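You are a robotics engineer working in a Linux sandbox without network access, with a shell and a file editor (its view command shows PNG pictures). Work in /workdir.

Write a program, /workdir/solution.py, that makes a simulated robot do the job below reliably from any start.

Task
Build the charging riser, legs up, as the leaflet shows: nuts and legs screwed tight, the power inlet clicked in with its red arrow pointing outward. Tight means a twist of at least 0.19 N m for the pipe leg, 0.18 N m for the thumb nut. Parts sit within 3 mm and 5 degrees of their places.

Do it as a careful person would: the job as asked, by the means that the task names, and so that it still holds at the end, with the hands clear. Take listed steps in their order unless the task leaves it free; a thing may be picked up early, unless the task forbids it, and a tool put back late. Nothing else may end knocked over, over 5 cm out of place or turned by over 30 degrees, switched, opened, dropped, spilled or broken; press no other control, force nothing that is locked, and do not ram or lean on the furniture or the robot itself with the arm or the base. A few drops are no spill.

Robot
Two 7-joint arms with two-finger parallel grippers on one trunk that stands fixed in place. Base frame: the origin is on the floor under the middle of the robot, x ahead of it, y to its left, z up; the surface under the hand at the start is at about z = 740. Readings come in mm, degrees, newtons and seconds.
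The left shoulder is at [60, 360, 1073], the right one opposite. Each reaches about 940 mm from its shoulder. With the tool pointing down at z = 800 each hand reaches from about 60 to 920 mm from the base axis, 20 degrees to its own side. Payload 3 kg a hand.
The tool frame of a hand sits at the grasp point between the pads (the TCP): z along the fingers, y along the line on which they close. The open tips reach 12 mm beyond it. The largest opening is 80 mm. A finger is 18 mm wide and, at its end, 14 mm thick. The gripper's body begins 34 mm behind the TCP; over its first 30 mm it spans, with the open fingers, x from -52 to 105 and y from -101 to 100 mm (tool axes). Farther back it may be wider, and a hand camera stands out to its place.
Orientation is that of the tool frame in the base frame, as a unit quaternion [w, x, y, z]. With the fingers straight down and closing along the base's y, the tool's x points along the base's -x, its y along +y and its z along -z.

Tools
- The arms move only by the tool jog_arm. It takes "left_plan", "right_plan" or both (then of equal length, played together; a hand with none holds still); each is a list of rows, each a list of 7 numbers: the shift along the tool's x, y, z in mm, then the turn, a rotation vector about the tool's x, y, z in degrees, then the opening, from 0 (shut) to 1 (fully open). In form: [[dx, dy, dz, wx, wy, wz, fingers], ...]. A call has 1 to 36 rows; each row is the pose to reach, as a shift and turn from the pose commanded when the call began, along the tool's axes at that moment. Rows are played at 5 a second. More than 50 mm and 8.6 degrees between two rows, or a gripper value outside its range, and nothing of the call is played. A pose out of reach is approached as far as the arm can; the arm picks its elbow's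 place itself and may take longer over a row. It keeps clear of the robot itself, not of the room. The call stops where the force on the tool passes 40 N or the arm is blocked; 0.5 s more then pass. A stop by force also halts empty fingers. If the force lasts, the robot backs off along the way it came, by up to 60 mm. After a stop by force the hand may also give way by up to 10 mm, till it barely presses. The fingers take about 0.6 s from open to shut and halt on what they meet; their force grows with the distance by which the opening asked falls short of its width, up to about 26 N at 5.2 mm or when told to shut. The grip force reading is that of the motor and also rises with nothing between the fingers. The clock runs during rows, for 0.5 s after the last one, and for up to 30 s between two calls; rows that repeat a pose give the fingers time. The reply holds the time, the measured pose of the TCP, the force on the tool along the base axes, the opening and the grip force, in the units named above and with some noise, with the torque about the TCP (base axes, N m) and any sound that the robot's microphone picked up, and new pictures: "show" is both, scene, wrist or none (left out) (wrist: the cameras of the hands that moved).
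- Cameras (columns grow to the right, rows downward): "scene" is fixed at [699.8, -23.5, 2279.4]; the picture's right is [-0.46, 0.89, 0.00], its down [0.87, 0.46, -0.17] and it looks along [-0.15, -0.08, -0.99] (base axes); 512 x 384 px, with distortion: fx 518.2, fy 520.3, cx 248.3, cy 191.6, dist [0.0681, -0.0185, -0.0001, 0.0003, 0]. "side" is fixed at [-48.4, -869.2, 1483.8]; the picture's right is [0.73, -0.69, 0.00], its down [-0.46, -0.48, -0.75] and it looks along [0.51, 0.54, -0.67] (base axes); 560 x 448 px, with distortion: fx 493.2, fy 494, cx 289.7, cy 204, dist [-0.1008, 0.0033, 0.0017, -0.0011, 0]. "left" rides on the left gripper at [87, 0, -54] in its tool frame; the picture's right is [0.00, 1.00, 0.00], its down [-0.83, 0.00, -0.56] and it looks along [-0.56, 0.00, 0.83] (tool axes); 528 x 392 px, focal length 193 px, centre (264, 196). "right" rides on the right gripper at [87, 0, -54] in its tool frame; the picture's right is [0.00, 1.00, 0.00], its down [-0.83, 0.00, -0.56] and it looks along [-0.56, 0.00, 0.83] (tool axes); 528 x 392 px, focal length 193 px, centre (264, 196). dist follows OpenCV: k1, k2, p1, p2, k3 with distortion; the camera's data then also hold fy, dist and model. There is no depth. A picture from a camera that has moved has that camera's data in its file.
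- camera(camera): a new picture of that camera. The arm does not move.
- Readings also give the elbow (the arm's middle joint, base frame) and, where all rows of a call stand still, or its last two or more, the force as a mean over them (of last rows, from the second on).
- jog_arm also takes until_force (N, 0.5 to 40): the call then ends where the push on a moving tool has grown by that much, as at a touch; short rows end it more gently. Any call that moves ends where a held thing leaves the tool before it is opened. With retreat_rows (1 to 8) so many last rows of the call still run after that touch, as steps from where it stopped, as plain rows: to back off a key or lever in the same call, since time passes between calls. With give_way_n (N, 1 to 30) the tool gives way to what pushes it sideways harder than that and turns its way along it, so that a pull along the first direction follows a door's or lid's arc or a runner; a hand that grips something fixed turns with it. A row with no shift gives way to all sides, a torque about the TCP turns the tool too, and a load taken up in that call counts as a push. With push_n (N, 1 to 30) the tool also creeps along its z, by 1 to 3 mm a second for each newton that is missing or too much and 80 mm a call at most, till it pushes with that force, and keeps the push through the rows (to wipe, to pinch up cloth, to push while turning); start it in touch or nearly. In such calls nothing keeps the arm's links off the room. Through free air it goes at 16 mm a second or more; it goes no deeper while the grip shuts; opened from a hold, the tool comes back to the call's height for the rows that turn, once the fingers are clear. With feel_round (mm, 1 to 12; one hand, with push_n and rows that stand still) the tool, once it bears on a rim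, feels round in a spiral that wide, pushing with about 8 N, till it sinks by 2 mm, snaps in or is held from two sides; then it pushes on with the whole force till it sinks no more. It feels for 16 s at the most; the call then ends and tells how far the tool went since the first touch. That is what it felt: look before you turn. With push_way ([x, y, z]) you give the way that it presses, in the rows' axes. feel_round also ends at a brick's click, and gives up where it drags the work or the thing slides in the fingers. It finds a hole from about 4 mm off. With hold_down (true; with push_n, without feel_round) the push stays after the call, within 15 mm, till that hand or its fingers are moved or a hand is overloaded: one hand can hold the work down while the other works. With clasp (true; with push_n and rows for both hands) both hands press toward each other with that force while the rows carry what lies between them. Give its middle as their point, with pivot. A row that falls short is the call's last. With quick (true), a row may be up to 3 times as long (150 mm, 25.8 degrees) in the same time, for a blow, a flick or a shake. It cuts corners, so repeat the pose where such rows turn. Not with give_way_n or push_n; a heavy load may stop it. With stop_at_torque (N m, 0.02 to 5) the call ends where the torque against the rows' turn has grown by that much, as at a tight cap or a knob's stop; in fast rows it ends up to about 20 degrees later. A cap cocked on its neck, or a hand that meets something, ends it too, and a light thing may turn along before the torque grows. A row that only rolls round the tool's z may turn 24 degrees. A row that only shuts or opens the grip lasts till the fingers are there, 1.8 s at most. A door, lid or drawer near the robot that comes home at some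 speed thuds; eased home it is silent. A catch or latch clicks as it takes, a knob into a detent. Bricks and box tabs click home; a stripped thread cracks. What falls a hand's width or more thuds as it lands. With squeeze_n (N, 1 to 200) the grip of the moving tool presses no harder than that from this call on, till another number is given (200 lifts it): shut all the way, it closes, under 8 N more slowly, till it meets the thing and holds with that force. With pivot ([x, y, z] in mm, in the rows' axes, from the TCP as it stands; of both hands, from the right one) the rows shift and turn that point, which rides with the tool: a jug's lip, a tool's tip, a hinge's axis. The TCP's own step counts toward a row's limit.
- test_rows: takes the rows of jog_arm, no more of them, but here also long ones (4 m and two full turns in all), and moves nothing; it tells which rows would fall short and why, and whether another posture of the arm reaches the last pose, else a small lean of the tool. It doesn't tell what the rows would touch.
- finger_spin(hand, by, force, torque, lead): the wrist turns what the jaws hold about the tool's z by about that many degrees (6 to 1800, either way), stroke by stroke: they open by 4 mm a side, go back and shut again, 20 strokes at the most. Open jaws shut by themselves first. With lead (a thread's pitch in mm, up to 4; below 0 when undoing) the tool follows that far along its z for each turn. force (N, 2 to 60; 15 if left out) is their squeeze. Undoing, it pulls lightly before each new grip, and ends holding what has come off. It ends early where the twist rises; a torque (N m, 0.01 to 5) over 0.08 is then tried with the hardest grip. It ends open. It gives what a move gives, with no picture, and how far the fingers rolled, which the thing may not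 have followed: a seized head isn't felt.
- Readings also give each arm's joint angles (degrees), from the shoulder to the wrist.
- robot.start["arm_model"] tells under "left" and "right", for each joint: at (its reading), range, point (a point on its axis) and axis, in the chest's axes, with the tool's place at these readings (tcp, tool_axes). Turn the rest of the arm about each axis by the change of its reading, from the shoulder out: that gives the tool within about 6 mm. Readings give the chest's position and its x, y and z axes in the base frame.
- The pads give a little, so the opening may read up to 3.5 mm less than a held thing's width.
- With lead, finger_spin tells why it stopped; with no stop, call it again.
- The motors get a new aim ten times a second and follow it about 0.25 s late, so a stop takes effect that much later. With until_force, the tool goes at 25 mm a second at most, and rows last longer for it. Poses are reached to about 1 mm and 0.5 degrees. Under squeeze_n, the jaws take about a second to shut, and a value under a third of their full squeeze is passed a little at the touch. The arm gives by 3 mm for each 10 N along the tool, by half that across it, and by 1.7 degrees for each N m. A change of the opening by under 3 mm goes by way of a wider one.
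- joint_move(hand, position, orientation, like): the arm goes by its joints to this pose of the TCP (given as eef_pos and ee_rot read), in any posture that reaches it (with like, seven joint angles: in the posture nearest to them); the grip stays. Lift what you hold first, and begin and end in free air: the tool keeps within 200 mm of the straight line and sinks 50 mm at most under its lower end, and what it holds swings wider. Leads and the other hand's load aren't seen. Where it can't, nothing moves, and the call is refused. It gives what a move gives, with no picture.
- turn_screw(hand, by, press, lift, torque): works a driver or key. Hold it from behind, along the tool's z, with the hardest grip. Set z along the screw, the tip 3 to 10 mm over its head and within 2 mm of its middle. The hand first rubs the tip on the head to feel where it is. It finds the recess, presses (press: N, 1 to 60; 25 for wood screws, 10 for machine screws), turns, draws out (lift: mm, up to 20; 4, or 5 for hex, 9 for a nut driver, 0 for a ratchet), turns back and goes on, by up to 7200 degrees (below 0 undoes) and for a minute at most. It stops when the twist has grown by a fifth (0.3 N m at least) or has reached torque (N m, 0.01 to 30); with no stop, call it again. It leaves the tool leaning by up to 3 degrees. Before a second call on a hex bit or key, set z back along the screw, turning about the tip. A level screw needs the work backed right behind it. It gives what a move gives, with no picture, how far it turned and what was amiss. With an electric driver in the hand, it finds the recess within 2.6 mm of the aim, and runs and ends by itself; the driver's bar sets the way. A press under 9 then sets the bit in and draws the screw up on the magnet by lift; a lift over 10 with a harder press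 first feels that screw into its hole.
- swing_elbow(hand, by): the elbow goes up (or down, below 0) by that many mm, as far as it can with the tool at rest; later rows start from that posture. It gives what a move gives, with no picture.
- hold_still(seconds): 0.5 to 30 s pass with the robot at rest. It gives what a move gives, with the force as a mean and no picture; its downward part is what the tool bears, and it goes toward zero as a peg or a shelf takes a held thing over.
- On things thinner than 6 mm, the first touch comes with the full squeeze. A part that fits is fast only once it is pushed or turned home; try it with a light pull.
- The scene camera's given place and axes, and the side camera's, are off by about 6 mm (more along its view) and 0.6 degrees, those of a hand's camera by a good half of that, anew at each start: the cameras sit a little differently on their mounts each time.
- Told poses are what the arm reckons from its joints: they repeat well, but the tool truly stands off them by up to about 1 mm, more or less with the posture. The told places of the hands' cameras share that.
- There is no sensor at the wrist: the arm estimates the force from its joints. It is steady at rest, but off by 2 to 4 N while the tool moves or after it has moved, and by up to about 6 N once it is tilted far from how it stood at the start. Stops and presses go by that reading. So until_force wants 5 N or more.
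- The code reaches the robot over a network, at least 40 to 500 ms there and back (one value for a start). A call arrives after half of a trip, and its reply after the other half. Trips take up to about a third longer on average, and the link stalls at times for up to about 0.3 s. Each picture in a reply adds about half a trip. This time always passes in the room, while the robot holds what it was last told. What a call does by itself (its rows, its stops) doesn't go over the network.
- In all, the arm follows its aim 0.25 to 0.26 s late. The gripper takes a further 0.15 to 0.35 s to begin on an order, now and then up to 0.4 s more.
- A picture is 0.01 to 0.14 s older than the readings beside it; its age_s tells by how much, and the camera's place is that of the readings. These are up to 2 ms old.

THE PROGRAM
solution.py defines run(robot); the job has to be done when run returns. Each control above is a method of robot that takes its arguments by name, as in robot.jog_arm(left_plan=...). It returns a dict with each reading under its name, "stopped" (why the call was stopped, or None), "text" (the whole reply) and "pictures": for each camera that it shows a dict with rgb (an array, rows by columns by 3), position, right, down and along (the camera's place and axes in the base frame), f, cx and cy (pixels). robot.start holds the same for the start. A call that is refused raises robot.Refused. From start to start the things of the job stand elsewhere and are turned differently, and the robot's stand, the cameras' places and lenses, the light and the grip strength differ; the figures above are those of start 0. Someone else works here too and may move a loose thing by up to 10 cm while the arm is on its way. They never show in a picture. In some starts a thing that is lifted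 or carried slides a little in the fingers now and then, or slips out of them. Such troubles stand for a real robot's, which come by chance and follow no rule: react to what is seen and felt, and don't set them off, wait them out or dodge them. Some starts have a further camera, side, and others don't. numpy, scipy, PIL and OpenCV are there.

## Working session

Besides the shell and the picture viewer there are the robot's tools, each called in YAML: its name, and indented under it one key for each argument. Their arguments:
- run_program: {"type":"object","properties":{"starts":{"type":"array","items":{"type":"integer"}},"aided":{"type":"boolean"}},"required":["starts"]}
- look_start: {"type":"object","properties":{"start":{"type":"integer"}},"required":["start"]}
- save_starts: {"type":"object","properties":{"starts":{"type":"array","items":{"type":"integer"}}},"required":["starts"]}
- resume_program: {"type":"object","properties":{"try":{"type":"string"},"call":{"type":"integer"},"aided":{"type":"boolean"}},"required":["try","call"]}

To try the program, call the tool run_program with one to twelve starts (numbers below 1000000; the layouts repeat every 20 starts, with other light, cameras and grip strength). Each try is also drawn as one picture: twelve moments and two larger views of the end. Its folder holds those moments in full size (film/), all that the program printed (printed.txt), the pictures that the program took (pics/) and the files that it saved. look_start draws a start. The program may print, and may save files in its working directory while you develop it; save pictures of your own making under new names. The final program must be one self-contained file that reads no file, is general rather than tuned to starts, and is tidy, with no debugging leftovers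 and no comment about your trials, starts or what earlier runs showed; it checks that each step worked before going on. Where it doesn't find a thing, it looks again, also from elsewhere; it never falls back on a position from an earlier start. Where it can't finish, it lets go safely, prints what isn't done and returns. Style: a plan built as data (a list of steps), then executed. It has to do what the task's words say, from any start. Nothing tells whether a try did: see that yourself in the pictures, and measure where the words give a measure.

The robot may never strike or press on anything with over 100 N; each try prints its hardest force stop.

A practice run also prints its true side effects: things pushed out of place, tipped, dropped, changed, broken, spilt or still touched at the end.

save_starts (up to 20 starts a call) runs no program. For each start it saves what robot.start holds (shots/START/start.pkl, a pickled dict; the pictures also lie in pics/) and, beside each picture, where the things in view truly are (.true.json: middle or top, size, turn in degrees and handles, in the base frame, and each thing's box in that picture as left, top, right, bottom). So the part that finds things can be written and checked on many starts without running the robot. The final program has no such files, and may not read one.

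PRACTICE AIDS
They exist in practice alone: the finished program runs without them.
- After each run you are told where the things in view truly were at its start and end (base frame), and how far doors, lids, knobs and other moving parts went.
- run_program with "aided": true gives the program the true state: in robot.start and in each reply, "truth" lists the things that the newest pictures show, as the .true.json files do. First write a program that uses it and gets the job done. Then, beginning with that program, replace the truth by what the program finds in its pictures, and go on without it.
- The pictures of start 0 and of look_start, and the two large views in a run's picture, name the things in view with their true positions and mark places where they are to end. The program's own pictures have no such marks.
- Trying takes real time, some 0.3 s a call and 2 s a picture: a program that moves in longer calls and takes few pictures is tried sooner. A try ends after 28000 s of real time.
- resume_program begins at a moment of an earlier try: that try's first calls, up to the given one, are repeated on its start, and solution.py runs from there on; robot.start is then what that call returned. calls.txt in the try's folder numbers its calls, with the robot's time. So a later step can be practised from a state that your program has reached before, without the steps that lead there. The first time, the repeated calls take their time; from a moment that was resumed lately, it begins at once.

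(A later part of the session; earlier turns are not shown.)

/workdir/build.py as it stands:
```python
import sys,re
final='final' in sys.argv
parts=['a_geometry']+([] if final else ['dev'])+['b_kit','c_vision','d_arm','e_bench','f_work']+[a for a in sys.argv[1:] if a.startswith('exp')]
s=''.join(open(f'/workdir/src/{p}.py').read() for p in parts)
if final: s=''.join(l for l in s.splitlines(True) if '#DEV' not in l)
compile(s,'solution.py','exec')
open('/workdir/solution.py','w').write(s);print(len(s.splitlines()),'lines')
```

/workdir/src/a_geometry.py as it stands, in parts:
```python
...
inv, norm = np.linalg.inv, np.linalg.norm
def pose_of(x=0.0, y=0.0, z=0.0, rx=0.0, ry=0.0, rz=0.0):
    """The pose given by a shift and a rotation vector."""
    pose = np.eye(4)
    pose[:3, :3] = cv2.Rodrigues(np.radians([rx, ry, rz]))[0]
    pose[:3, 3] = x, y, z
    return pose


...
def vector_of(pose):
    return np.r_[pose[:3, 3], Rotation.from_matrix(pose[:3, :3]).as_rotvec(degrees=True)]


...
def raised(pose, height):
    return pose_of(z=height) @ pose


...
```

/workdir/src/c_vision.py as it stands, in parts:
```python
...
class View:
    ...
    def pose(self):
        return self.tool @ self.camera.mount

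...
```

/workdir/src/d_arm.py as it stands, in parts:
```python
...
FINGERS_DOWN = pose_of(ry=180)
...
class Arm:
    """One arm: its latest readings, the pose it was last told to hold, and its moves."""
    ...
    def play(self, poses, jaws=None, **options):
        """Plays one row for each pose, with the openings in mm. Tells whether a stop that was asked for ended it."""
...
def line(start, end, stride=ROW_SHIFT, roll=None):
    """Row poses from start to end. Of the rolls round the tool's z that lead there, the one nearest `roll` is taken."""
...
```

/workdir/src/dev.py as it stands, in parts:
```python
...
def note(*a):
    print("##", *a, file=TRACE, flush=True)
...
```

```bash
cd /workdir; for s in 22 24 27 39; do echo "=== $s"; awk '/STEP 4/{f=1} f' runs/009_start$s/trace.txt | grep -v " view " | cut -c1-200 | sed 's/ j [-0-9 ]*/ /' | head -52; done
```

```text
=== 22
## STEP 4 power inlet (-78.45, 0, -13.2)
## grasp power inlet right [ 368.06 -481.51  769.05   -0.     -0.    -62.43] 52.0 True 17.2
113 205.4 r jog n=22 365.7 -481.2 878.8 y-62.7 t0.1 F 0 1 1 tw-0.10 o51.9 
## look power inlet 110 [ 0.    0.    0.    0.    0.   -0.03] 0.8
115 208.2 r jog n=5 363.9 -480.0 813.5 y-62.7 t0.1 F 0 1 1 tw-0.09 o51.9 
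## look power inlet 45 [-0.4  -0.06  0.    0.    0.   -0.2 ] 0.71
## height [0.4  0.04 0.29 0.   0.   0.12] 0.91
117 209.3 r jog n=1 364.4 -480.3 793.8 y-63.1 t0.1 F 0 1 2 tw0.03 o51.9 
118 211.1 r jog n=6 until=8 364.9 -480.2 768.7 y-63.1 t0.1 F -1 0 2 tw0.01 o51.9 
119 213.0 r jog n=1 364.9 -480.3 768.8 y-63.1 t0.1 F 0 0 1 tw-0.03 o33.2 
## gripped [-1.94 -0.17 -0.25  0.06  0.1  -0.37] 0.44
121 214.5 r jog n=3 364.5 -479.9 798.7 y-63.1 t0.1 F -1 1 0 tw-0.01 o33.2 
122 222.0 r jog n=34 449.5 26.4 814.5 y173.0 t0.0 F 0 1 0 tw-0.17 o33.2 
## load [-1.47  0.01  0.73 -0.    2.94 -0.  ] 0.98 [-0.03  0.02] 0.71
## SLID
## board [-0.57 -0.3   0.19  0.    0.   -0.01] 0.84
124 223.3 r jog n=2 450.2 26.1 802.7 y173.5 t3.0 F 0 0 0 tw-0.09 o33.2 
125 224.2 r jog n=1 451.5 25.5 802.5 y173.5 t3.0 F -1 0 2 tw-0.10 o33.2 
126 226.1 r jog n=4 until=8 450.7 26.0 786.2 y173.6 t2.8 F -2 0 2 tw-0.05 o33.2 heard: snap stopped in row 4 (right hand): TOUCH; 
## touch gap -0.2 rest 4 entry 13.2
127 228.5 r jog n=9 push_=18 450.5 26.2 786.0 y173.7 t2.5 F -9 -4 18 tw-0.13 o33.2 
## pushed gap -0.4
128 231.1 r jog n=1 450.2 26.2 785.9 y173.7 t2.2 F 0 0 2 tw-0.14 o47.3 
129 232.6 r jog n=4 451.8 25.8 833.9 y173.3 t2.9 F 0 0 1 tw-0.07 o47.3 
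## board [ 0.29 -0.03 -0.11  0.    0.    0.08] 0.76
## seated? [-0.38  0.01 -0.54] 0.8 z 0.4 0.78 colour 0.86 match 0.69
## STEP 5 cover plate (0, 0, 0.5)
## grasp cover plate right [ 510.21 -285.65  763.55   -0.     -0.     -6.01] 72.00000000000003 True 5.6
131 238.6 r jog n=25 510.3 -286.2 864.5 y-6.4 t1.1 F 0 0 0 tw0.00 o72.2 
## look cover plate 110 [-0. -0.  0.  0.  0.  0.] 0.89
133 241.3 r jog n=5 509.4 -285.4 799.6 y-6.3 t1.1 F 0 0 0 tw-0.20 o72.2 
## look cover plate 45 [-0.03  0.65  0.    0.    0.    0.14] 0.64
## height [ 0.01 -0.89 -1.07  0.    0.   -0.08] 0.98
135 242.4 r jog n=1 508.2 -284.8 779.5 y-6.3 t1.1 F -1 1 2 tw-0.12 o72.2 
136 244.2 r jog n=6 until=8 508.2 -284.8 754.4 y-6.3 t1.1 F 0 1 1 tw-0.03 o72.2 
137 246.0 r jog n=1 508.3 -285.0 754.6 y-6.4 t0.7 F 1 0 2 tw-0.07 o53.6 
## gripped [ 0.6   0.03 -8.94  0.08 -0.69 -0.06] 0.29
139 247.5 r jog n=3 508.6 -285.0 784.5 y-6.3 t0.7 F -1 0 -1 tw-0.25 o53.6 
140 251.4 r jog n=16 527.3 18.0 797.6 y83.5 t0.9 F 0 0 -1 tw-0.14 o53.6 
## load [ 1.28 -0.29  0.74 -0.   -0.27 -0.  ] 0.62 [0.12 0.07] 0.48
## board [ 0.27 -0.12  0.28  0.    0.   -0.01] 0.39
142 252.7 r jog n=2 527.3 18.2 785.2 y83.6 t0.9 F 0 1 0 tw-0.12 o53.6 
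143 253.6 r jog n=1 527.2 18.2 785.0 y83.7 t0.9 F -1 1 1 tw-0.09 o53.6 
144 254.6 r jog n=6 until=8 526.8 18.1 784.3 y83.5 t0.9 F 0 0 -1 tw-0.12 o53.6 stopped in row 2 (right hand): TOUCH; 
## touch gap 10.9 rest 0 entry 16.5
145 271.9 r jog n=3 push_=10 feel_=4 522.6 13.3 783.7 y84.7 t0.0 F 10 8 4 tw-0.61 o53.7 the right tool went since the first touch: [-4.4, -4.7, -0.2]
## FELT gap 10.3 [-3.44 -5.74]
146 273.0 r jog n=3 until=8 522.2 13.2 783.7 y84.6 t0.1 F 0 2 0 tw-0.08 o53.6 stopped in row 2 (right hand): TOUCH; 
147 274.5 r jog n=4 522.1 12.9 805.5 y84.7 t0.0 F 0 1 -1 tw0.07 o53.6 
## load [-0.97 -0.58  0.49  0.   -0.67 -0.  ] 0.69 [-0.69 -0.38] 0.33
## SLID
## board [-2.54 -2.62 -0.66  0.    0.    0.51] 0.31
=== 24
## STEP 4 power inlet (-78.45, 0, -13.2)
## grasp power inlet right [ 645.04 -462.11  769.65   -0.     -0.    -34.75] 52.0 True 6.6
109 185.7 r jog n=19 643.6 -463.0 880.8 y-35.0 t0.3 F -1 0 0 tw-0.02 o51.8 
## look power inlet 110 [-0.01 -0.    0.    0.    0.   -0.03] 0.82
111 188.5 r jog n=5 643.9 -462.6 815.6 y-34.9 t0.3 F -2 0 0 tw-0.01 o51.8 
## look power inlet 45 [11.31  1.42  0.    0.    0.   -0.  ] 0.0
113 190.3 r jog n=5 643.9 -462.0 880.5 y-34.8 t0.3 F -1 -1 0 tw-0.15 o80.0 
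## TROUBLE the power inlet is no longer where it was
115 192.2 r jog n=1 643.9 -462.0 880.5 y-34.8 t0.3 F 0 -1 0 tw-0.15 o80.0 
116 193.6 r jog n=4 644.3 -462.1 920.7 y-34.8 t0.4 F -2 0 -1 tw-0.12 o80.0 
117 195.1 r jog n=4 643.8 -462.0 931.6 y-34.8 t0.3 F -3 1 0 tw-0.07 o80.0 
## grasp power inlet right [ 672.4  -405.94  769.65   -0.     -0.    -33.71] 52.0 True 6.4
119 198.1 r jog n=6 671.5 -406.4 880.4 y-33.9 t0.3 F -1 0 0 tw-0.06 o51.8 
## look power inlet 110 [-0.    0.01  0.    0.    0.    0.01] 0.8
121 200.9 r jog n=5 672.1 -406.8 815.3 y-33.4 t0.3 F -2 0 1 tw-0.06 o51.8 
## look power inlet 45 [0.14 0.48 0.   0.   0.   0.56] 0.82
## height [-0.5  -0.17 -0.66  0.    0.   -0.15] 0.97
123 202.0 r jog n=1 671.8 -406.4 795.9 y-32.9 t0.3 F -2 0 0 tw-0.14 o51.8 
124 203.8 r jog n=6 until=8 671.6 -406.6 770.3 y-32.9 t0.2 F -1 -2 0 tw-0.19 o51.8 
125 205.6 r jog n=1 671.7 -406.6 770.4 y-32.9 t0.2 F -1 -2 0 tw-0.18 o33.3 
## gripped [-0.96 -0.03  0.75 -0.22  0.06 -0.64] 0.48
127 207.0 r jog n=3 671.7 -406.6 800.2 y-32.9 t0.2 F -1 0 -1 tw-0.11 o33.3 
128 213.7 r jog n=30 498.8 -24.4 815.7 y172.9 t0.1 F -1 0 0 tw-0.08 o33.3 
## load [-2.07  0.01  1.19  0.    2.89 -0.  ] 0.96 [-0.08  0.03] 0.76
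## SLID
## board [ 0.15  0.05 -0.29  0.    0.    0.02] 0.87
130 215.0 r jog n=2 500.6 -24.6 803.9 y173.1 t2.9 F -2 -1 -1 tw0.03 o33.3 
131 215.8 r jog n=1 501.4 -24.8 803.8 y173.1 t2.9 F -2 0 -1 tw-0.12 o33.3 
132 217.0 r jog n=4 until=8 501.3 -24.7 800.9 y173.1 t3.0 F -2 -2 1 tw-0.11 o33.3 stopped in row 3 (right hand): TOUCH; 
## touch gap 12.7 rest 4 entry 13.2
133 220.3 r jog n=3 push_=10 feel_=4 499.3 -24.7 787.6 y173.4 t1.9 F -3 0 1 tw-0.24 o33.3 the right tool went since the first touch: [-2.0, 0.1, -13.2] heard: snap stopped in
## FELT gap -0.6 [-1.65 -0.19]
134 221.1 r jog n=1 until=8 499.3 -24.7 787.6 y173.2 t2.0 F -4 -1 3 tw-0.20 o33.3 
135 223.5 r jog n=9 push_=18 499.3 -24.7 787.4 y173.2 t2.1 F -8 -5 18 tw-0.21 o33.3 
## pushed gap -0.8
136 225.6 r jog n=1 499.2 -24.7 787.4 y173.2 t2.1 F -2 -1 0 tw-0.05 o47.4 
137 227.0 r jog n=4 500.1 -24.8 836.3 y173.1 t2.3 F -1 -1 0 tw0.03 o47.4 
## board [-0.09 -0.02  0.55  0.    0.    0.03] 0.77
## seated? [-0.44 -0.11 -0.42] 0.8 z 0.5 0.79 colour 0.88 match 0.64
## STEP 5 cover plate (0, 0, 0.5)
## grasp cover plate right [ 559.3  -334.62  764.15   -0.     -0.     -5.74] 72.00000000000003 True 5.5
139 233.0 r jog n=25 560.1 -334.1 868.3 y-5.8 t0.4 F -2 -1 1 tw-0.11 o72.3 
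## look cover plate 110 [-0.  0.  0.  0.  0.  0.] 0.81
141 235.6 r jog n=5 559.5 -334.6 803.4 y-5.7 t0.4 F -2 0 1 tw-0.31 o72.3 
## look cover plate 45 [ 0.04 -0.26  0.    0.    0.    0.03] 0.82
## height [ 0.01 -0.04 -0.45  0.    0.    0.  ] 0.87
143 236.7 r jog n=1 560.3 -334.7 783.8 y-5.7 t0.4 F -1 0 0 tw-0.32 o72.3 
144 238.5 r jog n=6 until=8 559.7 -334.8 758.6 y-5.7 t0.4 F -2 -1 0 tw-0.04 o72.3 
145 240.2 r jog n=1 559.7 -334.9 758.7 y-6.1 t0.4 F -2 -1 1 tw-0.11 o53.8 
## gripped [ 1.73 -0.08 -5.44 -0.25 -0.33  0.02] 0.33
147 241.9 r jog n=3 559.6 -335.2 788.3 y-6.2 t0.4 F -2 -1 -2 tw-0.16 o53.8 
148 245.8 r jog n=16 576.8 -30.8 802.7 y83.7 t0.3 F -1 -1 -1 tw-0.24 o53.8 
=== 27
## STEP 4 power inlet (-78.45, 0, -13.2)
## grasp power inlet right [ 565.87 -565.1   769.46    0.     -0.     58.24] 42.0 True 6.0
109 175.8 r jog n=15 567.5 -565.3 879.8 y58.4 t0.1 F -1 0 -1 tw0.18 o41.9 
## look power inlet 110 [-0.    0.    0.    0.    0.    0.01] 0.84
111 179.0 r jog n=5 567.9 -564.5 814.7 y58.4 t0.1 F -1 1 0 tw0.10 o41.9 
## look power inlet 45 [0.21 0.25 0.   0.   0.   0.02] 0.81
## height [-0.08 -0.33  0.35  0.    0.    0.04] 0.91
113 179.9 r jog n=1 567.3 -564.4 795.3 y58.6 t0.1 F -1 0 0 tw0.01 o41.9 
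114 181.7 r jog n=6 until=8 567.5 -565.1 769.8 y58.6 t0.1 F -1 -1 0 tw0.28 o41.9 
115 183.4 r jog n=1 567.5 -565.3 769.9 y58.6 t0.1 F -1 0 0 tw0.25 o23.1 
## gripped [ 0.07 -0.34  0.44  0.05 -0.1   1.59] 0.5
117 184.8 r jog n=3 567.5 -564.8 799.7 y58.6 t0.1 F 0 1 -2 tw0.04 o23.1 
118 188.7 r jog n=16 448.6 -123.6 816.0 y85.8 t0.4 F 0 1 -1 tw0.20 o23.1 
## load [-0.98 -0.04  0.59 -0.    2.85 -0.  ] 0.92 [ 0.01 -0.06] 0.84
## board [-0.31  0.14 -0.13  0.    0.    0.06] 0.88
120 189.8 r jog n=2 448.7 -123.5 803.0 y85.7 t0.4 F 0 0 1 tw0.24 o23.1 
121 190.6 r jog n=1 447.8 -124.2 803.0 y85.7 t0.4 F -1 0 0 tw0.23 o23.1 
122 192.3 r jog n=4 until=8 448.1 -123.5 787.1 y85.9 t0.3 F -1 0 -2 tw0.42 o23.1 heard: snap stopped in row 4 (right hand): TOUCH; 
## touch gap 0.6 rest 4 entry 13.2
123 194.6 r jog n=9 push_=18 448.1 -123.5 787.1 y85.9 t0.3 F -6 -4 18 tw0.38 o23.1 
## pushed gap 0.6
124 196.2 r jog n=1 448.2 -123.4 786.9 y85.7 t0.4 F -1 0 0 tw0.28 o37.2 heard: pop
125 197.6 r jog n=4 447.6 -124.1 835.2 y85.7 t0.4 F 0 0 0 tw0.15 o37.2 
## board [ 0.03 -0.7  -0.04  0.    0.    0.12] 0.86
## seated? [0.42 0.51 1.62] 0.66 z 0.5 0.61 colour 0.90 match 0.66
## STEP 5 cover plate (0, 0, 0.5)
## grasp cover plate right [ 508.28 -434.35  763.96   -0.     -0.     -6.02] 72.00000000000003 True 5.3
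127 201.2 r jog n=14 508.2 -434.9 868.5 y-6.1 t0.3 F 0 0 -1 tw-0.03 o72.2 
## look cover plate 110 [-0.  0.  0.  0.  0.  0.] 0.93
129 203.6 r jog n=5 510.0 -435.0 802.8 y-6.0 t0.4 F 0 0 0 tw0.12 o72.2 
## look cover plate 45 [-0.    0.26  0.    0.    0.    0.  ] 0.77
## height [ 0.   -0.06 -0.85  0.    0.   -0.01] 0.96
131 204.5 r jog n=1 509.3 -434.8 783.4 y-6.0 t0.4 F -1 0 0 tw0.15 o72.2 
132 206.3 r jog n=6 until=8 510.2 -435.1 757.3 y-6.0 t0.4 F 0 1 0 tw0.32 o72.2 
133 208.0 r jog n=1 510.1 -434.8 757.3 y-6.0 t0.4 F -1 0 -1 tw0.21 o53.4 
## gripped [ 0.99  0.21 -6.67 -0.1   0.35  0.15] 0.31
135 209.3 r jog n=3 509.0 -434.9 787.3 y-6.0 t0.4 F -1 0 -3 tw0.05 o53.4 
136 213.1 r jog n=16 525.5 -131.0 801.8 y84.5 t0.6 F 0 0 -2 tw0.15 o53.4 
## load [-0.12 -0.32  0.95 -0.    0.01 -0.  ] 0.87 [ 0.01 -0.06] 0.59
## SLID
## board [ 0.11 -0.01  0.01  0.    0.    0.03] 0.37
138 214.4 r jog n=2 525.3 -131.7 789.5 y84.4 t0.6 F 1 1 -1 tw0.24 o53.4 
139 215.2 r jog n=1 526.3 -130.9 790.1 y84.5 t0.5 F 0 0 -1 tw0.16 o53.4 
140 216.6 r jog n=6 until=8 525.7 -130.5 783.2 y84.6 t0.2 F -2 -1 2 tw0.24 o53.4 stopped in row 4 (right hand): TOUCH; 
## touch gap 6.7 rest 0 entry 16.5
141 217.9 r jog n=4 525.5 -131.2 809.1 y84.6 t0.6 F 1 0 -3 tw-0.12 o53.4 
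## load [-0.04 -0.01  0.09  0.   -0.07  0.  ] 0.85 [-0.04  0.04] 0.84
## board [-0.16 -0.11  0.52  0.    0.   -0.06] 0.38
143 219.1 r jog n=2 526.1 -131.6 797.0 y84.1 t0.6 F 0 0 -1 tw0.08 o53.4 
144 219.8 r jog n=1 526.1 -131.7 796.5 y84.1 t0.6 F 1 0 -1 tw0.10 o53.4 
145 221.4 r jog n=6 until=8 526.0 -131.7 783.8 y84.1 t0.6 F -1 1 -1 tw0.19 o53.4 stopped in row 5 (right hand): the force on the tool passed its limit at 40 N (the readings 
## TROUBLE the right arm fell short: stopped in row 5 (right hand): the force on the tool passed its limit at 40 N (the readings are from after the stop); the commanded pose is now the measured one
=== 39
## STEP 4 power inlet (-78.45, 0, -13.2)
## grasp power inlet right [ 653.12 -538.33  769.29    0.     -0.     15.63] 42.0 True 5.8
107 165.8 r jog n=14 653.0 -538.7 879.1 y15.7 t0.3 F 0 -1 -1 tw0.03 o41.8 
## look power inlet 110 [-0. -0.  0.  0.  0. -0.] 0.87
109 168.2 r jog n=5 653.1 -538.6 813.8 y15.7 t0.1 F -1 0 -1 tw-0.00 o41.8 
## look power inlet 45 [-0.09 -0.13  0.    0.    0.   -0.23] 0.82
## height [0.04 0.05 0.05 0.   0.   0.1 ] 0.95
111 169.2 r jog n=1 653.4 -538.4 794.3 y15.7 t0.1 F -2 0 -1 tw0.11 o41.8 
112 171.0 r jog n=6 until=8 653.7 -538.3 769.3 y15.7 t0.1 F -1 0 1 tw0.13 o41.8 
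113 172.7 r jog n=1 653.7 -538.3 769.3 y15.4 t0.1 F -1 -1 1 tw0.07 o23.2 
## gripped [-0.3  -0.26  0.01 -0.01  0.11  0.76] 0.49
115 174.0 r jog n=3 653.1 -538.1 799.2 y15.4 t0.1 F 0 -1 -1 tw0.03 o23.2 
116 177.6 r jog n=15 547.7 -124.1 815.4 y84.8 t0.2 F -2 -1 -1 tw0.05 o23.2 
## load [-0.35  0.06  0.07 -0.    2.44 -0.  ] 0.91 [-0.03  0.02] 0.76
## board [ 0.22 -0.05  0.5   0.    0.    0.01] 0.88
118 178.7 r jog n=2 547.4 -124.0 802.6 y84.8 t0.2 F -2 -1 -1 tw0.17 o23.2 
119 179.5 r jog n=1 548.1 -123.9 802.7 y84.8 t0.0 F -3 -1 -1 tw0.13 o23.2 
120 180.9 r jog n=4 until=8 548.3 -123.2 787.4 y84.8 t0.2 F 0 -1 1 tw0.08 o23.2 
## touch gap 0.8 rest 4 entry 13.2
121 183.2 r jog n=9 push_=18 548.1 -122.9 786.3 y84.9 t0.1 F -5 -2 18 tw0.12 o23.2 heard: snap
## pushed gap -0.3
122 184.8 r jog n=1 548.0 -122.9 786.2 y84.7 t0.1 F 0 -2 1 tw0.12 o37.2 
123 186.2 r jog n=4 548.2 -123.8 834.1 y84.7 t0.1 F -2 -1 -1 tw0.03 o37.2 
## board [-0.3  -0.17 -0.21  0.    0.   -0.05] 0.86
## seated? [-0.07  0.44  1.17] 0.61 z 0.1 0.65 colour 0.91 match 0.65
## STEP 5 cover plate (0, 0, 0.5)
## grasp cover plate right [ 610.1  -434.55  763.79   -0.     -0.     -5.87] 72.00000000000003 True 5.4
125 189.9 r jog n=14 611.0 -435.4 866.1 y-5.8 t0.3 F -2 -2 -1 tw0.01 o72.0 
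## look cover plate 110 [-0. -0.  0.  0.  0.  0.] 0.89
127 192.3 r jog n=5 610.5 -435.7 801.5 y-5.8 t0.4 F -1 -1 -1 tw-0.02 o72.0 
## look cover plate 45 [-0.35 -0.26  0.    0.    0.   -0.12] 0.85
## height [ 0.1  -0.   -0.47  0.    0.    0.04] 0.95
129 193.2 r jog n=1 610.7 -435.3 781.7 y-5.8 t0.4 F -1 -2 0 tw0.01 o72.0 
130 195.0 r jog n=6 until=8 609.7 -435.6 755.7 y-5.8 t0.4 F -1 0 -1 tw-0.03 o72.0 
131 196.7 r jog n=1 610.2 -435.7 756.0 y-5.8 t0.3 F -1 -2 0 tw0.08 o53.6 
## gripped [ 1.5  -0.04 -7.78 -0.02 -0.34  0.12] 0.36
133 197.9 r jog n=3 610.5 -435.4 786.4 y-5.8 t0.3 F -1 -1 -2 tw0.04 o53.6 
134 201.8 r jog n=16 626.5 -131.0 800.6 y84.0 t0.3 F -1 0 -2 tw0.05 o53.6 
## load [-0.09  0.08  0.62 -0.   -0.05 -0.  ] 0.83 [ 0.01 -0.02] 0.63
## SLID
## board [0.06 0.31 0.04 0.   0.   0.13] 0.37
136 202.9 r jog n=2 626.9 -131.1 787.9 y84.5 t0.6 F -2 -1 -2 tw-0.07 o53.6 
137 203.7 r jog n=1 626.2 -130.3 787.4 y84.5 t0.6 F -1 -1 -2 tw0.03 o53.6 
138 204.9 r jog n=6 until=8 626.5 -130.6 783.4 y84.5 t0.6 F -2 -1 0 tw-0.02 o53.6 stopped in row 3 (right hand): TOUCH; 
## touch gap 8.0 rest 0 entry 16.5
139 206.2 r jog n=4 626.4 -130.5 807.9 y84.5 t0.5 F 0 0 -3 tw-0.15 o53.6 
## load [-0.02  0.    0.05 -0.   -0.02 -0.  ] 0.8 [ 0. -0.] 0.8
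## board [-0.23 -0.27 -0.03  0.    0.    0.01] 0.37
141 207.4 r jog n=2 626.7 -130.4 795.0 y84.0 t0.2 F -1 -1 -2 tw0.12 o53.6 
142 208.2 r jog n=1 626.7 -130.5 795.2 y84.0 t0.2 F -1 -1 -2 tw0.02 o53.6 
143 209.8 r jog n=6 until=8 626.1 -130.3 783.5 y84.0 t0.1 F -2 -1 0 tw0.09 o53.6 stopped in row 5 (right hand): TOUCH; 
## touch gap 8.1 rest 0 entry 16.5
```

```bash
cd /workdir && grep -h -o "heard: [a-z, ]*" runs/009*/trace.txt | sort | uniq -c; grep -n "heard" runs/009*/trace.txt | cut -c1-220; cat runs/009_start27/printed.txt; sed -n '120,126p' runs/009_start27/calls.txt | cut -c1-400; grep -rn "pop\|snap" runs/00[4-7]*/printed.txt | cut -c1-250
```

```text
      1 heard: pop
      1 heard: snap
      4 heard: snap stopped in row 
runs/009_start20/trace.txt:219:136 238.3 r jog n=3 push_=10 feel_=4 447.2 -124.4 784.6 y174.5 t3.0 F -1 2 0 tw-0.06 o33.5 j 10 22 18 143 -15 20 -133 the right tool went since the first touch: [-2.4, 0.0, -13.4] heard: sn
runs/009_start22/trace.txt:204:126 226.1 r jog n=4 until=8 450.7 26.0 786.2 y173.6 t2.8 F -2 0 2 tw-0.05 o33.2 j 21 32 22 124 -20 29 -116 heard: snap stopped in row 4 (right hand): TOUCH; 
runs/009_start24/trace.txt:218:133 220.3 r jog n=3 push_=10 feel_=4 499.3 -24.7 787.6 y173.4 t1.9 F -3 0 1 tw-0.24 o33.3 j 0 37 35 123 -36 32 -112 the right tool went since the first touch: [-2.0, 0.1, -13.2] heard: snap
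runs/009_start27/trace.txt:199:122 192.3 r jog n=4 until=8 448.1 -123.5 787.1 y85.9 t0.3 F -1 0 -2 tw0.42 o23.1 j -28 35 51 140 -60 31 -13 heard: snap stopped in row 4 (right hand): TOUCH; 
runs/009_start27/trace.txt:203:124 196.2 r jog n=1 448.2 -123.4 786.9 y85.7 t0.4 F -1 0 0 tw0.28 o37.2 j -28 35 51 140 -59 31 -13 heard: pop
runs/009_start39/trace.txt:199:121 183.2 r jog n=9 push_=18 548.1 -122.9 786.3 y84.9 t0.1 F -5 -2 18 tw0.12 o23.2 j 6 30 18 127 -21 26 -44 heard: snap
cover plate: the right arm fell short: stopped in row 5 (right hand): the force on the tool passed its limit at 40 N (the readings are from after the stop); the commanded pose is now the measured one; trying again
Stopped: there is no room to set the cover plate down. Not fitted: cover plate, thumb nut, thumb nut, flange, flange, flange, flange, pipe leg, pipe leg, pipe leg, pipe leg, foot glide, foot glide, foot glide, foot glide.
The hands could not be withdrawn: there is no room to set the cover plate down.
120 189.8 s jog_arm
121 190.6 s jog_arm
122 192.3 s jog_arm
123 194.6 s jog_arm
124 196.2 s jog_arm
125 197.6 s jog_arm
126 197.7 s camera
runs/004_start0/printed.txt:82:insert right t 136.3 p [ 448.7 -124.   785.9] err [0.12 0.01 3.25] [ 0.09  0.08 -0.16] F [0.2, 1.1, -1.9] T [-0.23, -0.02, -0.06] o 23.0 26.2 j  ['heard: snap', "stopped in row 6 (right hand): the force on the tool chan
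```

```bash
cd /workdir && for s in 21 35; do echo "=== $s"; awk '/STEP 0/{f=1} f' runs/009_start$s/trace.txt | grep -v " view " | cut -c1-260 | head -48; done; echo === 23;  awk '/STEP 3/{f=1} f' runs/009_start23/trace.txt | grep -v " view " | cut -c1-200 | head -45
```

```text
=== 21
## STEP 0 coil unit (0, -33, -23)
## grasp coil unit right [ 423.55 -576.66  757.85    0.     -0.     52.5 ] 67.8 True 6.2
39 72.6 r jog n=12 425.0 -577.4 869.9 y52.6 t0.3 F -2 -1 0 tw-0.03 o67.8 j 5 2 -35 152 3 26 -86
## look coil unit 110 [-0.    0.    0.    0.    0.   -0.01] 0.86
41 75.6 r jog n=5 425.4 -578.0 804.9 y52.5 t0.3 F -2 -1 0 tw0.10 o67.8 j -1 16 -25 150 23 17 -100
## look coil unit 45 [-0.18  0.01  0.    0.    0.   -0.05] 0.86
## height [ 0.51  0.03 -0.68  0.    0.    0.02] 0.97
43 76.8 r jog n=1 425.5 -577.9 784.3 y52.5 t0.2 F -1 0 0 tw-0.00 o67.8 j -5 20 -20 149 28 14 -104
44 78.8 r jog n=6 until=8 425.2 -577.8 760.1 y52.6 t0.2 F 0 -1 0 tw-0.03 o67.8 j -9 24 -15 147 32 11 -107
45 80.5 r jog n=1 425.2 -577.9 760.0 y52.5 t0.3 F 0 0 0 tw-0.06 o49.3 j -9 24 -15 147 32 11 -107
## gripped [ 0.92  0.18  2.15 -0.26  0.    0.05] 0.44
47 81.9 r jog n=3 424.9 -578.3 789.3 y52.5 t0.3 F 0 -1 0 tw-0.01 o49.3 j -4 18 -21 149 26 15 -103
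48 85.8 r jog n=16 524.5 -114.7 806.3 y84.2 t0.4 F -1 -1 -1 tw0.18 o49.3 j 39 24 -10 132 9 24 -63
## load [-0.57 -0.46  0.28 -0.    1.32  0.  ] 0.85 [ 0.19 -0.25] 0.84
## board [ 0.1  -0.32  0.23  0.    0.    0.06] 0.76
50 87.0 r jog n=2 524.5 -114.7 793.7 y84.2 t0.4 F -1 -1 0 tw-0.02 o49.3 j 38 26 -9 131 10 23 -63
51 87.8 r jog n=1 524.5 -114.8 793.7 y84.2 t0.4 F -1 -1 0 tw-0.03 o49.3 j 38 26 -9 131 10 23 -63
52 90.0 r jog n=7 until=8 523.7 -114.6 767.3 y84.2 t0.4 F -2 0 1 tw-0.03 o49.3 j 37 30 -8 130 10 20 -64 stopped in row 7 (right hand): TOUCH; 
## touch gap 0.1 rest 0 entry 23
53 91.2 r jog n=1 523.8 -114.6 767.3 y84.6 t0.4 F -1 0 0 tw-0.04 o57.3 j 37 30 -8 130 10 20 -64
54 92.7 r jog n=4 523.4 -114.8 821.7 y84.6 t0.4 F 0 0 -2 tw-0.17 o57.3 j 38 22 -10 132 7 26 -62
## board [-0.04 -0.12 -0.04  0.    0.   -0.09] 0.99
## seated? [ 0.52 -0.05  0.34] 0.6 z -0.8 0.43 colour 0.97 match 0.48
## STEP 1 coil unit (0, 33, -23)
## grasp coil unit left [ 337.97 -365.13  757.85   -0.     -0.   -147.67] 67.80000000000001 True 8.6
56 97.4 r jog n=19 402.1 -590.5 1050.9 y0.0 t0.2 F -1 -1 1 tw-0.06 o80.0 j 2 -27 -34 145 -17 59 -20
57 104.1 l jog n=29 336.3 -364.2 866.6 y-148.0 t0.1 F 2 3 -1 tw-0.02 o67.8 j -87 -65 136 59 42 70 -94
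## look coil unit 110 [ 0.    0.01  0.    0.    0.   -0.  ] 0.88
59 106.9 l jog n=3 336.3 -364.3 938.8 y-148.0 t0.1 F 0 2 -1 tw0.03 o67.8 j -87 -61 134 57 40 76 -93
## TROUBLE the left arm refused a move: it found no way there; nothing moved
60 107.8 l jog n=1 336.2 -364.4 938.8 y-148.0 t0.1 F 1 2 0 tw0.11 o67.8 j -87 -61 134 57 40 76 -93
61 109.2 l jog n=4 336.6 -364.6 978.9 y-148.0 t0.1 F 0 1 0 tw0.02 o67.8 j -88 -59 133 54 40 81 -92
62 111.4 l jog n=8 336.8 -365.0 979.2 y-148.0 t0.1 F -1 2 -1 tw-0.02 o80.0 j -88 -60 132 53 41 81 -93
## grasp coil unit left [ 339.9  -362.87  757.85   -0.     -0.   -147.93] 67.80000000000001 True 20.6
64 115.7 l jog n=10 338.4 -362.6 866.3 y-148.0 t0.1 F 0 3 -2 tw0.24 o67.8 j -87 -66 136 59 43 70 -95
## look coil unit 110 [-0. -0.  0.  0.  0.  0.] 0.91
66 118.5 l jog n=3 338.3 -362.5 939.5 y-148.0 t0.1 F -1 0 0 tw0.02 o67.8 j -87 -61 133 58 41 76 -94
## TROUBLE the left arm refused a move: it found no way there; nothing moved
67 119.5 l jog n=1 338.2 -362.6 939.2 y-148.0 t0.1 F -1 0 0 tw0.06 o67.8 j -87 -61 133 57 41 76 -94
68 120.9 l jog n=4 338.2 -362.8 979.1 y-148.0 t0.1 F 1 2 -2 tw0.28 o67.8 j -87 -59 132 54 40 80 -93
69 123.1 l jog n=8 338.0 -362.4 979.4 y-148.0 t0.1 F 1 1 -3 tw0.14 o80.0 j -87 -59 131 55 41 81 -93
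## grasp coil unit left [ 339.68 -363.29  757.85   -0.     -0.   -147.91] 67.80000000000001 True 35.6
71 127.4 l jog n=10 337.4 -362.5 866.6 y-148.0 t0.1 F -1 2 0 tw-0.06 o67.8 j -87 -66 135 60 43 70 -95
## look coil unit 110 [0. 0. 0. 0. 0. 0.] 0.89
73 130.2 l jog n=3 338.1 -362.9 939.0 y-148.0 t0.1 F 0 2 0 tw-0.02 o67.8 j -86 -61 133 57 42 76 -94
## TROUBLE the left arm refused a move: it found no way there; nothing moved
74 131.1 l jog n=1 338.0 -363.0 938.9 y-148.0 t0.1 F 0 3 0 tw-0.04 o67.8 j -86 -61 133 57 42 76 -94
75 132.5 l jog n=4 338.3 -363.1 978.9 y-148.0 t0.1 F 0 2 1 tw0.03 o67.8 j -87 -59 132 54 41 81 -93
=== 35
## STEP 0 coil unit (0, -33, -23)
## grasp coil unit right [ 459.16 -482.1   757.65    0.     -0.     62.15] 67.8 True 5.9
41 79.4 r jog n=13 459.3 -482.3 867.1 y62.4 t0.1 F -1 0 2 tw0.15 o67.9 j 2 2 -18 153 1 25 -80
## look coil unit 110 [-0.01 -0.07  0.    0.    0.    0.01] 0.78
43 82.5 r jog n=5 459.5 -482.9 802.0 y61.8 t0.1 F -1 -1 1 tw0.13 o67.9 j -1 14 -13 152 12 15 -88
## look coil unit 45 [-0.25  0.05  0.    0.    0.    0.08] 0.74
## height [ 0.92  0.04 -1.3   0.    0.   -0.12] 0.88
45 83.5 r jog n=1 460.1 -482.8 782.1 y61.8 t0.1 F -1 -1 -1 tw0.09 o67.9 j -3 18 -10 151 15 12 -90
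46 85.3 r jog n=6 until=8 460.5 -482.9 756.5 y61.8 t0.1 F -1 0 2 tw0.18 o67.9 j -6 23 -7 149 18 8 -92
47 87.0 r jog n=1 460.5 -482.8 756.6 y61.8 t0.1 F -1 0 2 tw-0.05 o49.3 j -6 23 -7 149 18 8 -92
## gripped [ 1.27  0.27 -1.05  0.06 -0.1   0.26] 0.42
49 88.4 r jog n=3 460.1 -482.5 787.0 y61.8 t0.1 F 0 -1 -2 tw0.07 o49.3 j -3 17 -11 151 14 13 -89
50 92.1 r jog n=15 522.4 -63.0 802.4 y84.3 t0.0 F 0 0 0 tw0.05 o49.3 j 35 27 -2 127 2 26 -53
## load [-0.51 -0.38 -0.12 -0.    2.73  0.  ] 0.9 [-0.11  0.16] 0.83
## board [-0.13 -0.   -0.    0.    0.    0.02] 0.74
52 93.3 r jog n=2 522.6 -62.9 789.9 y84.3 t0.2 F 0 0 0 tw0.11 o49.3 j 35 29 -2 126 2 25 -53
53 94.2 r jog n=1 522.5 -62.9 789.9 y84.3 t0.2 F 0 0 0 tw0.08 o49.3 j 35 29 -2 126 2 25 -53
54 95.3 r jog n=7 until=8 522.5 -63.0 786.6 y84.3 t0.2 F -1 -1 1 tw0.13 o49.3 j 34 29 -2 126 2 25 -53 stopped in row 3 (right hand): TOUCH; 
## touch gap 23.0 rest 0 entry 23
55 114.3 r jog n=3 push_=10 feel_=4 522.1 -66.0 763.5 y84.0 t0.2 F -2 0 9 tw-0.02 o49.3 j 33 32 0 125 0 22 -52 the right tool went since the first touch: [-1.0, -2.4, -0.2]
## FELT gap -0.1 [-1.08 -2.71]
56 115.1 r jog n=1 until=8 522.2 -65.9 763.5 y83.8 t0.2 F -4 -2 15 tw0.01 o49.3 j 33 32 0 125 0 22 -52
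57 117.7 r jog n=1 522.7 -65.9 763.6 y83.8 t0.3 F 0 -1 2 tw0.15 o56.0 j 33 32 -1 125 0 22 -51
58 119.6 r jog n=4 521.7 -67.1 811.7 y83.8 t0.5 F 0 -1 0 tw0.16 o57.1 j 33 26 0 127 0 28 -52
## board [-1.79 -1.99  0.    0.    0.   -0.12] 0.96
## seated? [ 0.17 -0.19 -0.12] 0.55 z -0.5 0.53 colour 0.93 match 0.41
## STEP 1 coil unit (0, 33, -23)
## grasp coil unit right [ 322.61 -446.56  757.65    0.     -0.     59.14] 67.8 True 16.2
60 124.2 r jog n=14 323.2 -448.6 863.8 y59.3 t0.4 F -1 -1 -1 tw0.18 o67.9 j 28 -31 -64 174 -56 35 -42
## look coil unit 110 [-0.    0.03  0.    0.    0.    0.01] 0.7
62 126.9 r jog n=5 323.4 -448.4 863.8 y59.3 t0.3 F -1 0 -1 tw0.28 o67.9 j 28 -31 -64 174 -56 35 -42 right hand out of reach, approached as far as the arm can: row 3 (row 3: the arm would meet the robot's body; short by 32.0 mm and 0.0 degrees)
## TROUBLE the right arm fell short: out of reach
63 127.7 r jog n=1 323.4 -448.4 863.8 y59.3 t0.3 F -1 0 -1 tw0.30 o67.9 j 28 -31 -64 174 -56 35 -42
64 129.1 r jog n=4 323.3 -447.9 903.6 y59.3 t0.4 F -1 0 0 tw0.05 o67.9 j 23 -44 -57 174 -52 48 -43
65 130.5 r jog n=4 323.3 -448.0 930.2 y59.3 t0.3 F 0 0 0 tw-0.00 o80.0 j 22 -50 -52 173 -48 55 -45
## grasp coil unit right [ 322.17 -446.3   757.65    0.     -0.     59.09] 67.8 True 31.2
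67 133.5 r jog n=5 322.6 -446.2 887.0 y59.3 t0.4 F 0 0 0 tw0.09 o67.9 j 28 -43 -64 174 -58 46 -40 right hand out of reach, approached as far as the arm can: row 4 (row 4: the arm would meet the robot's body; short by 20.0 mm and 0.0 degrees)
## TROUBLE the right arm fell short: out of reach
68 134.3 r jog n=1 322.5 -446.2 887.0 y59.3 t0.3 F -1 -1 0 tw0.07 o67.9 j 28 -43 -64 174 -58 46 -40
69 135.7 r jog n=4 321.8 -446.1 926.6 y59.3 t0.3 F -1 0 0 tw-0.04 o67.9 j 24 -52 -55 173 -51 56 -42
70 137.1 r jog n=4 321.9 -445.9 930.1 y59.3 t0.3 F 0 0 1 tw0.06 o80.0 j 24 -52 -55 173 -51 57 -42
## grasp coil unit right [ 322.17 -446.01  757.65    0.     -0.     58.9 ] 67.8 True 46.2
72 140.1 r jog n=5 321.6 -445.5 892.3 y58.9 t0.3 F 0 -1 0 tw0.18 o67.9 j 27 -45 -63 174 -58 48 -39 right hand out of reach, approached as far as the arm can: row 4 (row 4: the arm would meet the robot's body; short by 25.0 mm and 0.0 degrees)
## TROUBLE the right arm fell short: out of reach
73 140.9 r jog n=1 321.5 -445.6 892.4 y58.9 t0.3 F 0 -1 0 tw0.14 o67.9 j 27 -45 -63 174 -58 48 -39
74 142.3 r jog n=4 321.2 -445.8 932.5 y58.8 t0.3 F -1 0 0 tw0.19 o67.9 j 24 -54 -55 173 -51 58 -42
75 143.7 r jog n=2 321.3 -445.8 932.5 y58.8 t0.3 F 0 0 0 tw0.16 o80.0 j 24 -54 -55 173 -51 58 -42
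## grasp coil unit right [ 322.08 -446.35  757.65    0.     -0.     59.29] 67.8 True 61.2
=== 23
## STEP 3 foam pad (0, 33, -8)
## grasp foam pad right [ 707.45 -383.55  756.69    9.73   -9.24   92.57] 67.0 False 48.1
92 156.7 r jog n=16 707.7 -382.4 865.2 y93.2 t12.1 F -1 -1 1 tw-0.11 o67.0 j 5 34 -10 103 24 48 -114
## look foam pad 110 [0.   0.   0.   0.   0.   0.01] 0.93
94 159.7 r jog n=5 708.1 -384.1 800.8 y93.2 t12.1 F -2 1 0 tw-0.16 o67.0 j 4 41 -9 101 27 43 -117
## look foam pad 45 [ 0.07 -0.04  0.    0.    0.    0.17] 0.94
## height [-0.03  0.51 -0.59  0.    0.   -0.  ] 1.0
96 160.8 r jog n=1 708.1 -383.9 781.3 y93.2 t12.1 F 0 -1 -1 tw-0.07 o67.0 j 4 43 -9 101 28 41 -117
97 162.7 r jog n=6 until=8 708.6 -384.0 755.3 y93.2 t12.1 F -2 -1 0 tw-0.10 o67.0 j 3 46 -8 99 28 39 -118
98 164.6 r jog n=1 708.6 -384.0 755.4 y93.2 t12.1 F -3 0 0 tw-0.14 o48.2 j 3 46 -8 99 28 39 -118
## gripped [ 0.88  0.15 -1.51 -0.22  0.1   0.18] 0.54
100 166.2 r jog n=3 708.3 -384.2 785.4 y93.2 t12.1 F -2 0 0 tw-0.17 o48.2 j 4 42 -8 101 27 41 -117
## set down [ 700.   -380.    741.11   -0.     -0.     -0.  ]
101 168.0 r jog n=4 700.7 -377.8 772.0 y90.3 t12.1 F -1 -1 -2 tw-0.06 o48.2 j 4 43 -8 103 28 39 -115
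## load [-0.99 -0.12  0.78 -0.    1.19  0.  ] 0.98 [0.1 0. ] 0.98
103 169.3 r jog n=1 700.7 -377.7 762.6 y90.3 t12.1 F -2 0 0 tw-0.05 o48.2 j 4 44 -7 102 29 38 -116
104 170.7 r jog n=3 until=8 699.8 -377.4 755.1 y90.3 t12.1 F -1 0 1 tw-0.08 o48.2 j 3 45 -7 102 29 37 -116 stopped in row 3 (right hand): TOUCH; 
105 172.3 r jog n=1 700.7 -377.5 755.2 y90.3 t12.1 F -2 -1 0 tw-0.08 o62.0 j 3 45 -7 102 29 37 -116
106 173.9 r jog n=4 700.4 -377.8 810.0 y90.3 t12.1 F -1 -2 1 tw-0.17 o62.0 j 4 38 -8 104 26 41 -113
## grasp foam pad right [ 700.   -380.    756.69    9.42   -9.42   89.64] 67.0 False 48.0
107 175.8 r jog n=5 700.6 -380.4 866.5 y89.8 t12.1 F -1 0 1 tw-0.14 o67.0 j 4 32 -9 105 24 46 -110
## look foam pad 110 [ 0.01 -0.    0.    0.    0.    0.  ] 0.94
109 178.7 r jog n=5 701.0 -378.6 801.3 y90.0 t12.1 F -2 -2 0 tw-0.05 o67.0 j 4 39 -8 104 27 41 -113
## look foam pad 45 [ 0.43 -1.03  0.    0.    0.    0.09] 0.94
## height [-0.1   2.42 -2.37  0.    0.   -0.12] 0.98
111 180.0 r jog n=1 701.1 -379.3 780.8 y90.5 t12.1 F -2 0 -2 tw-0.16 o67.0 j 3 42 -7 103 28 39 -114
112 181.9 r jog n=6 until=8 701.5 -379.4 756.7 y90.3 t12.1 F -3 -1 0 tw-0.04 o67.0 j 3 45 -6 102 28 37 -115
113 183.7 r jog n=1 701.5 -379.4 756.4 y90.3 t12.1 F -2 -1 1 tw-0.07 o48.2 j 3 45 -6 102 28 37 -115
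## gripped [-0.78  0.09 -0.13 -0.08  0.1   0.17] 0.5
115 185.3 r jog n=3 701.4 -379.5 785.9 y90.5 t12.1 F -1 0 0 tw-0.17 o48.2 j 3 41 -7 103 27 40 -114
## set down [ 700.   -380.    741.11    0.      0.     -0.  ]
116 187.1 r jog n=4 701.0 -380.9 774.1 y90.3 t12.1 F -2 -1 0 tw-0.16 o48.2 j 3 42 -6 103 27 38 -114
## load [-1.25 -0.06  0.9  -0.    1.3   0.  ] 0.98 [ 0.05 -0.09] 0.95
118 188.2 r jog n=1 701.1 -380.7 764.7 y90.4 t12.1 F -2 0 3 tw-0.16 o48.2 j 2 44 -6 102 27 38 -115
119 189.8 r jog n=3 until=8 700.8 -380.3 756.1 y90.4 t12.0 F -1 -1 2 tw-0.15 o48.2 j 2 45 -6 102 27 37 -115 stopped in row 3 (right hand): TOUCH; 
120 191.1 r jog n=1 700.8 -380.3 756.0 y90.4 t12.0 F -1 -2 1 tw-0.20 o62.0 j 2 45 -6 102 27 37 -115
121 192.6 r jog n=4 700.7 -381.1 810.7 y90.4 t12.0 F 0 -1 1 tw-0.19 o62.0 j 3 38 -7 104 25 41 -113
## grasp foam pad right [ 700.   -380.    756.69    9.42   -9.42   89.64] 67.0 False 48.0
122 194.5 r jog n=5 700.4 -380.9 866.3 y89.8 t12.5 F 0 -4 0 tw-0.22 o67.0 j 3 32 -8 105 23 46 -110
## look foam pad 110 [ 0.   -0.    0.    0.    0.    0.02] 0.93
124 197.4 r jog n=5 701.1 -380.0 801.5 y89.8 t12.5 F -3 -1 0 tw-0.07 o67.0 j 3 39 -7 104 26 41 -113
## look foam pad 45 [-0.03 -0.57  0.    0.    0.    0.01] 0.93
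## height [ 0.04  1.56 -1.56  0.    0.   -0.  ] 0.99
126 198.7 r jog n=1 701.4 -380.4 781.0 y89.8 t12.5 F -3 -2 0 tw-0.15 o67.0 j 2 42 -6 103 27 39 -114
127 200.6 r jog n=6 until=8 701.1 -380.7 756.1 y89.8 t12.5 F -2 0 1 tw-0.07 o67.0 j 2 45 -5 102 27 37 -115
```

```bash
cd /workdir && cat > src/exp5.py <<'EOF'


def run(robot):
    arm = Arm(robot, "right")
    def go(tag, poses, **o):
        stopped = arm.play(poses, **o)
        e = arm.pose - arm.aim
        note(tag, "err", e[:3, 3], vector_of(arm.pose @ inv(arm.aim))[3:], "z %.1f" % arm.pose[2, 3], arm.joints, arm.force)
        return stopped
    for x, y, yaw in ((525, -255, 84), (640, -40, 120)):
        goal = pose_of(x, y, 900, rz=yaw) @ FINGERS_DOWN
        go("over", line(arm.aim, goal) + [goal])
        go("stay", [goal] * 3)
        go("down", line(goal, raised(goal, -45)) + [raised(goal, -45)])
        go("stay", [arm.aim] * 3)
        for k in range(6): go("x.3", [pose_of(0.3) @ arm.aim])
        for k in range(6): go("y.3", [pose_of(0, 0.3) @ arm.aim])
        for k in range(6): go("z-.5", [raised(arm.aim, -0.5)])
        for k in range(4): go("z-1.5", [raised(arm.aim, -1.5)])
        for k in range(3): go("z-4.5", [raised(arm.aim, -4.5)])
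        for stride in (4.5, 2.5, 1.5, 1):
            go("up", [raised(arm.aim, 18)] * 2)
            go("feel%g" % stride, line(arm.aim, raised(arm.aim, -9), stride), until_force=8)
            go("feel%g" % stride, line(arm.aim, raised(arm.aim, -9), stride), until_force=8)
        for k in range(4): go("yaw.3", [arm.aim @ pose_of(rz=0.3)])
        for k in range(3):
            a = arm.aim
            go("wiggle", [raised(a, 2), a, a])
        go("up", line(arm.aim, goal) + [goal])
    goal = pose_of(590, -140, 900, rz=84) @ FINGERS_DOWN
    arm.jaws = 0
    go("over", line(arm.aim, goal) + [goal])
    top = raised(goal, -110)
    go("down", line(goal, top) + [top])
    for stride, force in ((1, 8), (2, 8), (3, 8), (1, 20), (1, 28)):
        line_ = arm.aim
        s = go("touch %g %g" % (stride, force), line(arm.aim, raised(arm.aim, -24), stride), until_force=force)
        note("  lateral", (arm.pose - line_)[:2, 3], s)
        arm.aim = raised(line_, arm.pose[2, 3] - line_[2, 3])
        go("stay", [arm.aim] * 3)
        go("back", [top] * 3)
    print(robot.test_rows(right_plan=[[0, 300, -100, 0, 0, 0, 1], [300, 300, -100, 0, 0, 0, 1], [250, 450, -100, 0, 0, 0, 1]]))
EOF
python build.py exp5
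```

```text
1235 lines
```

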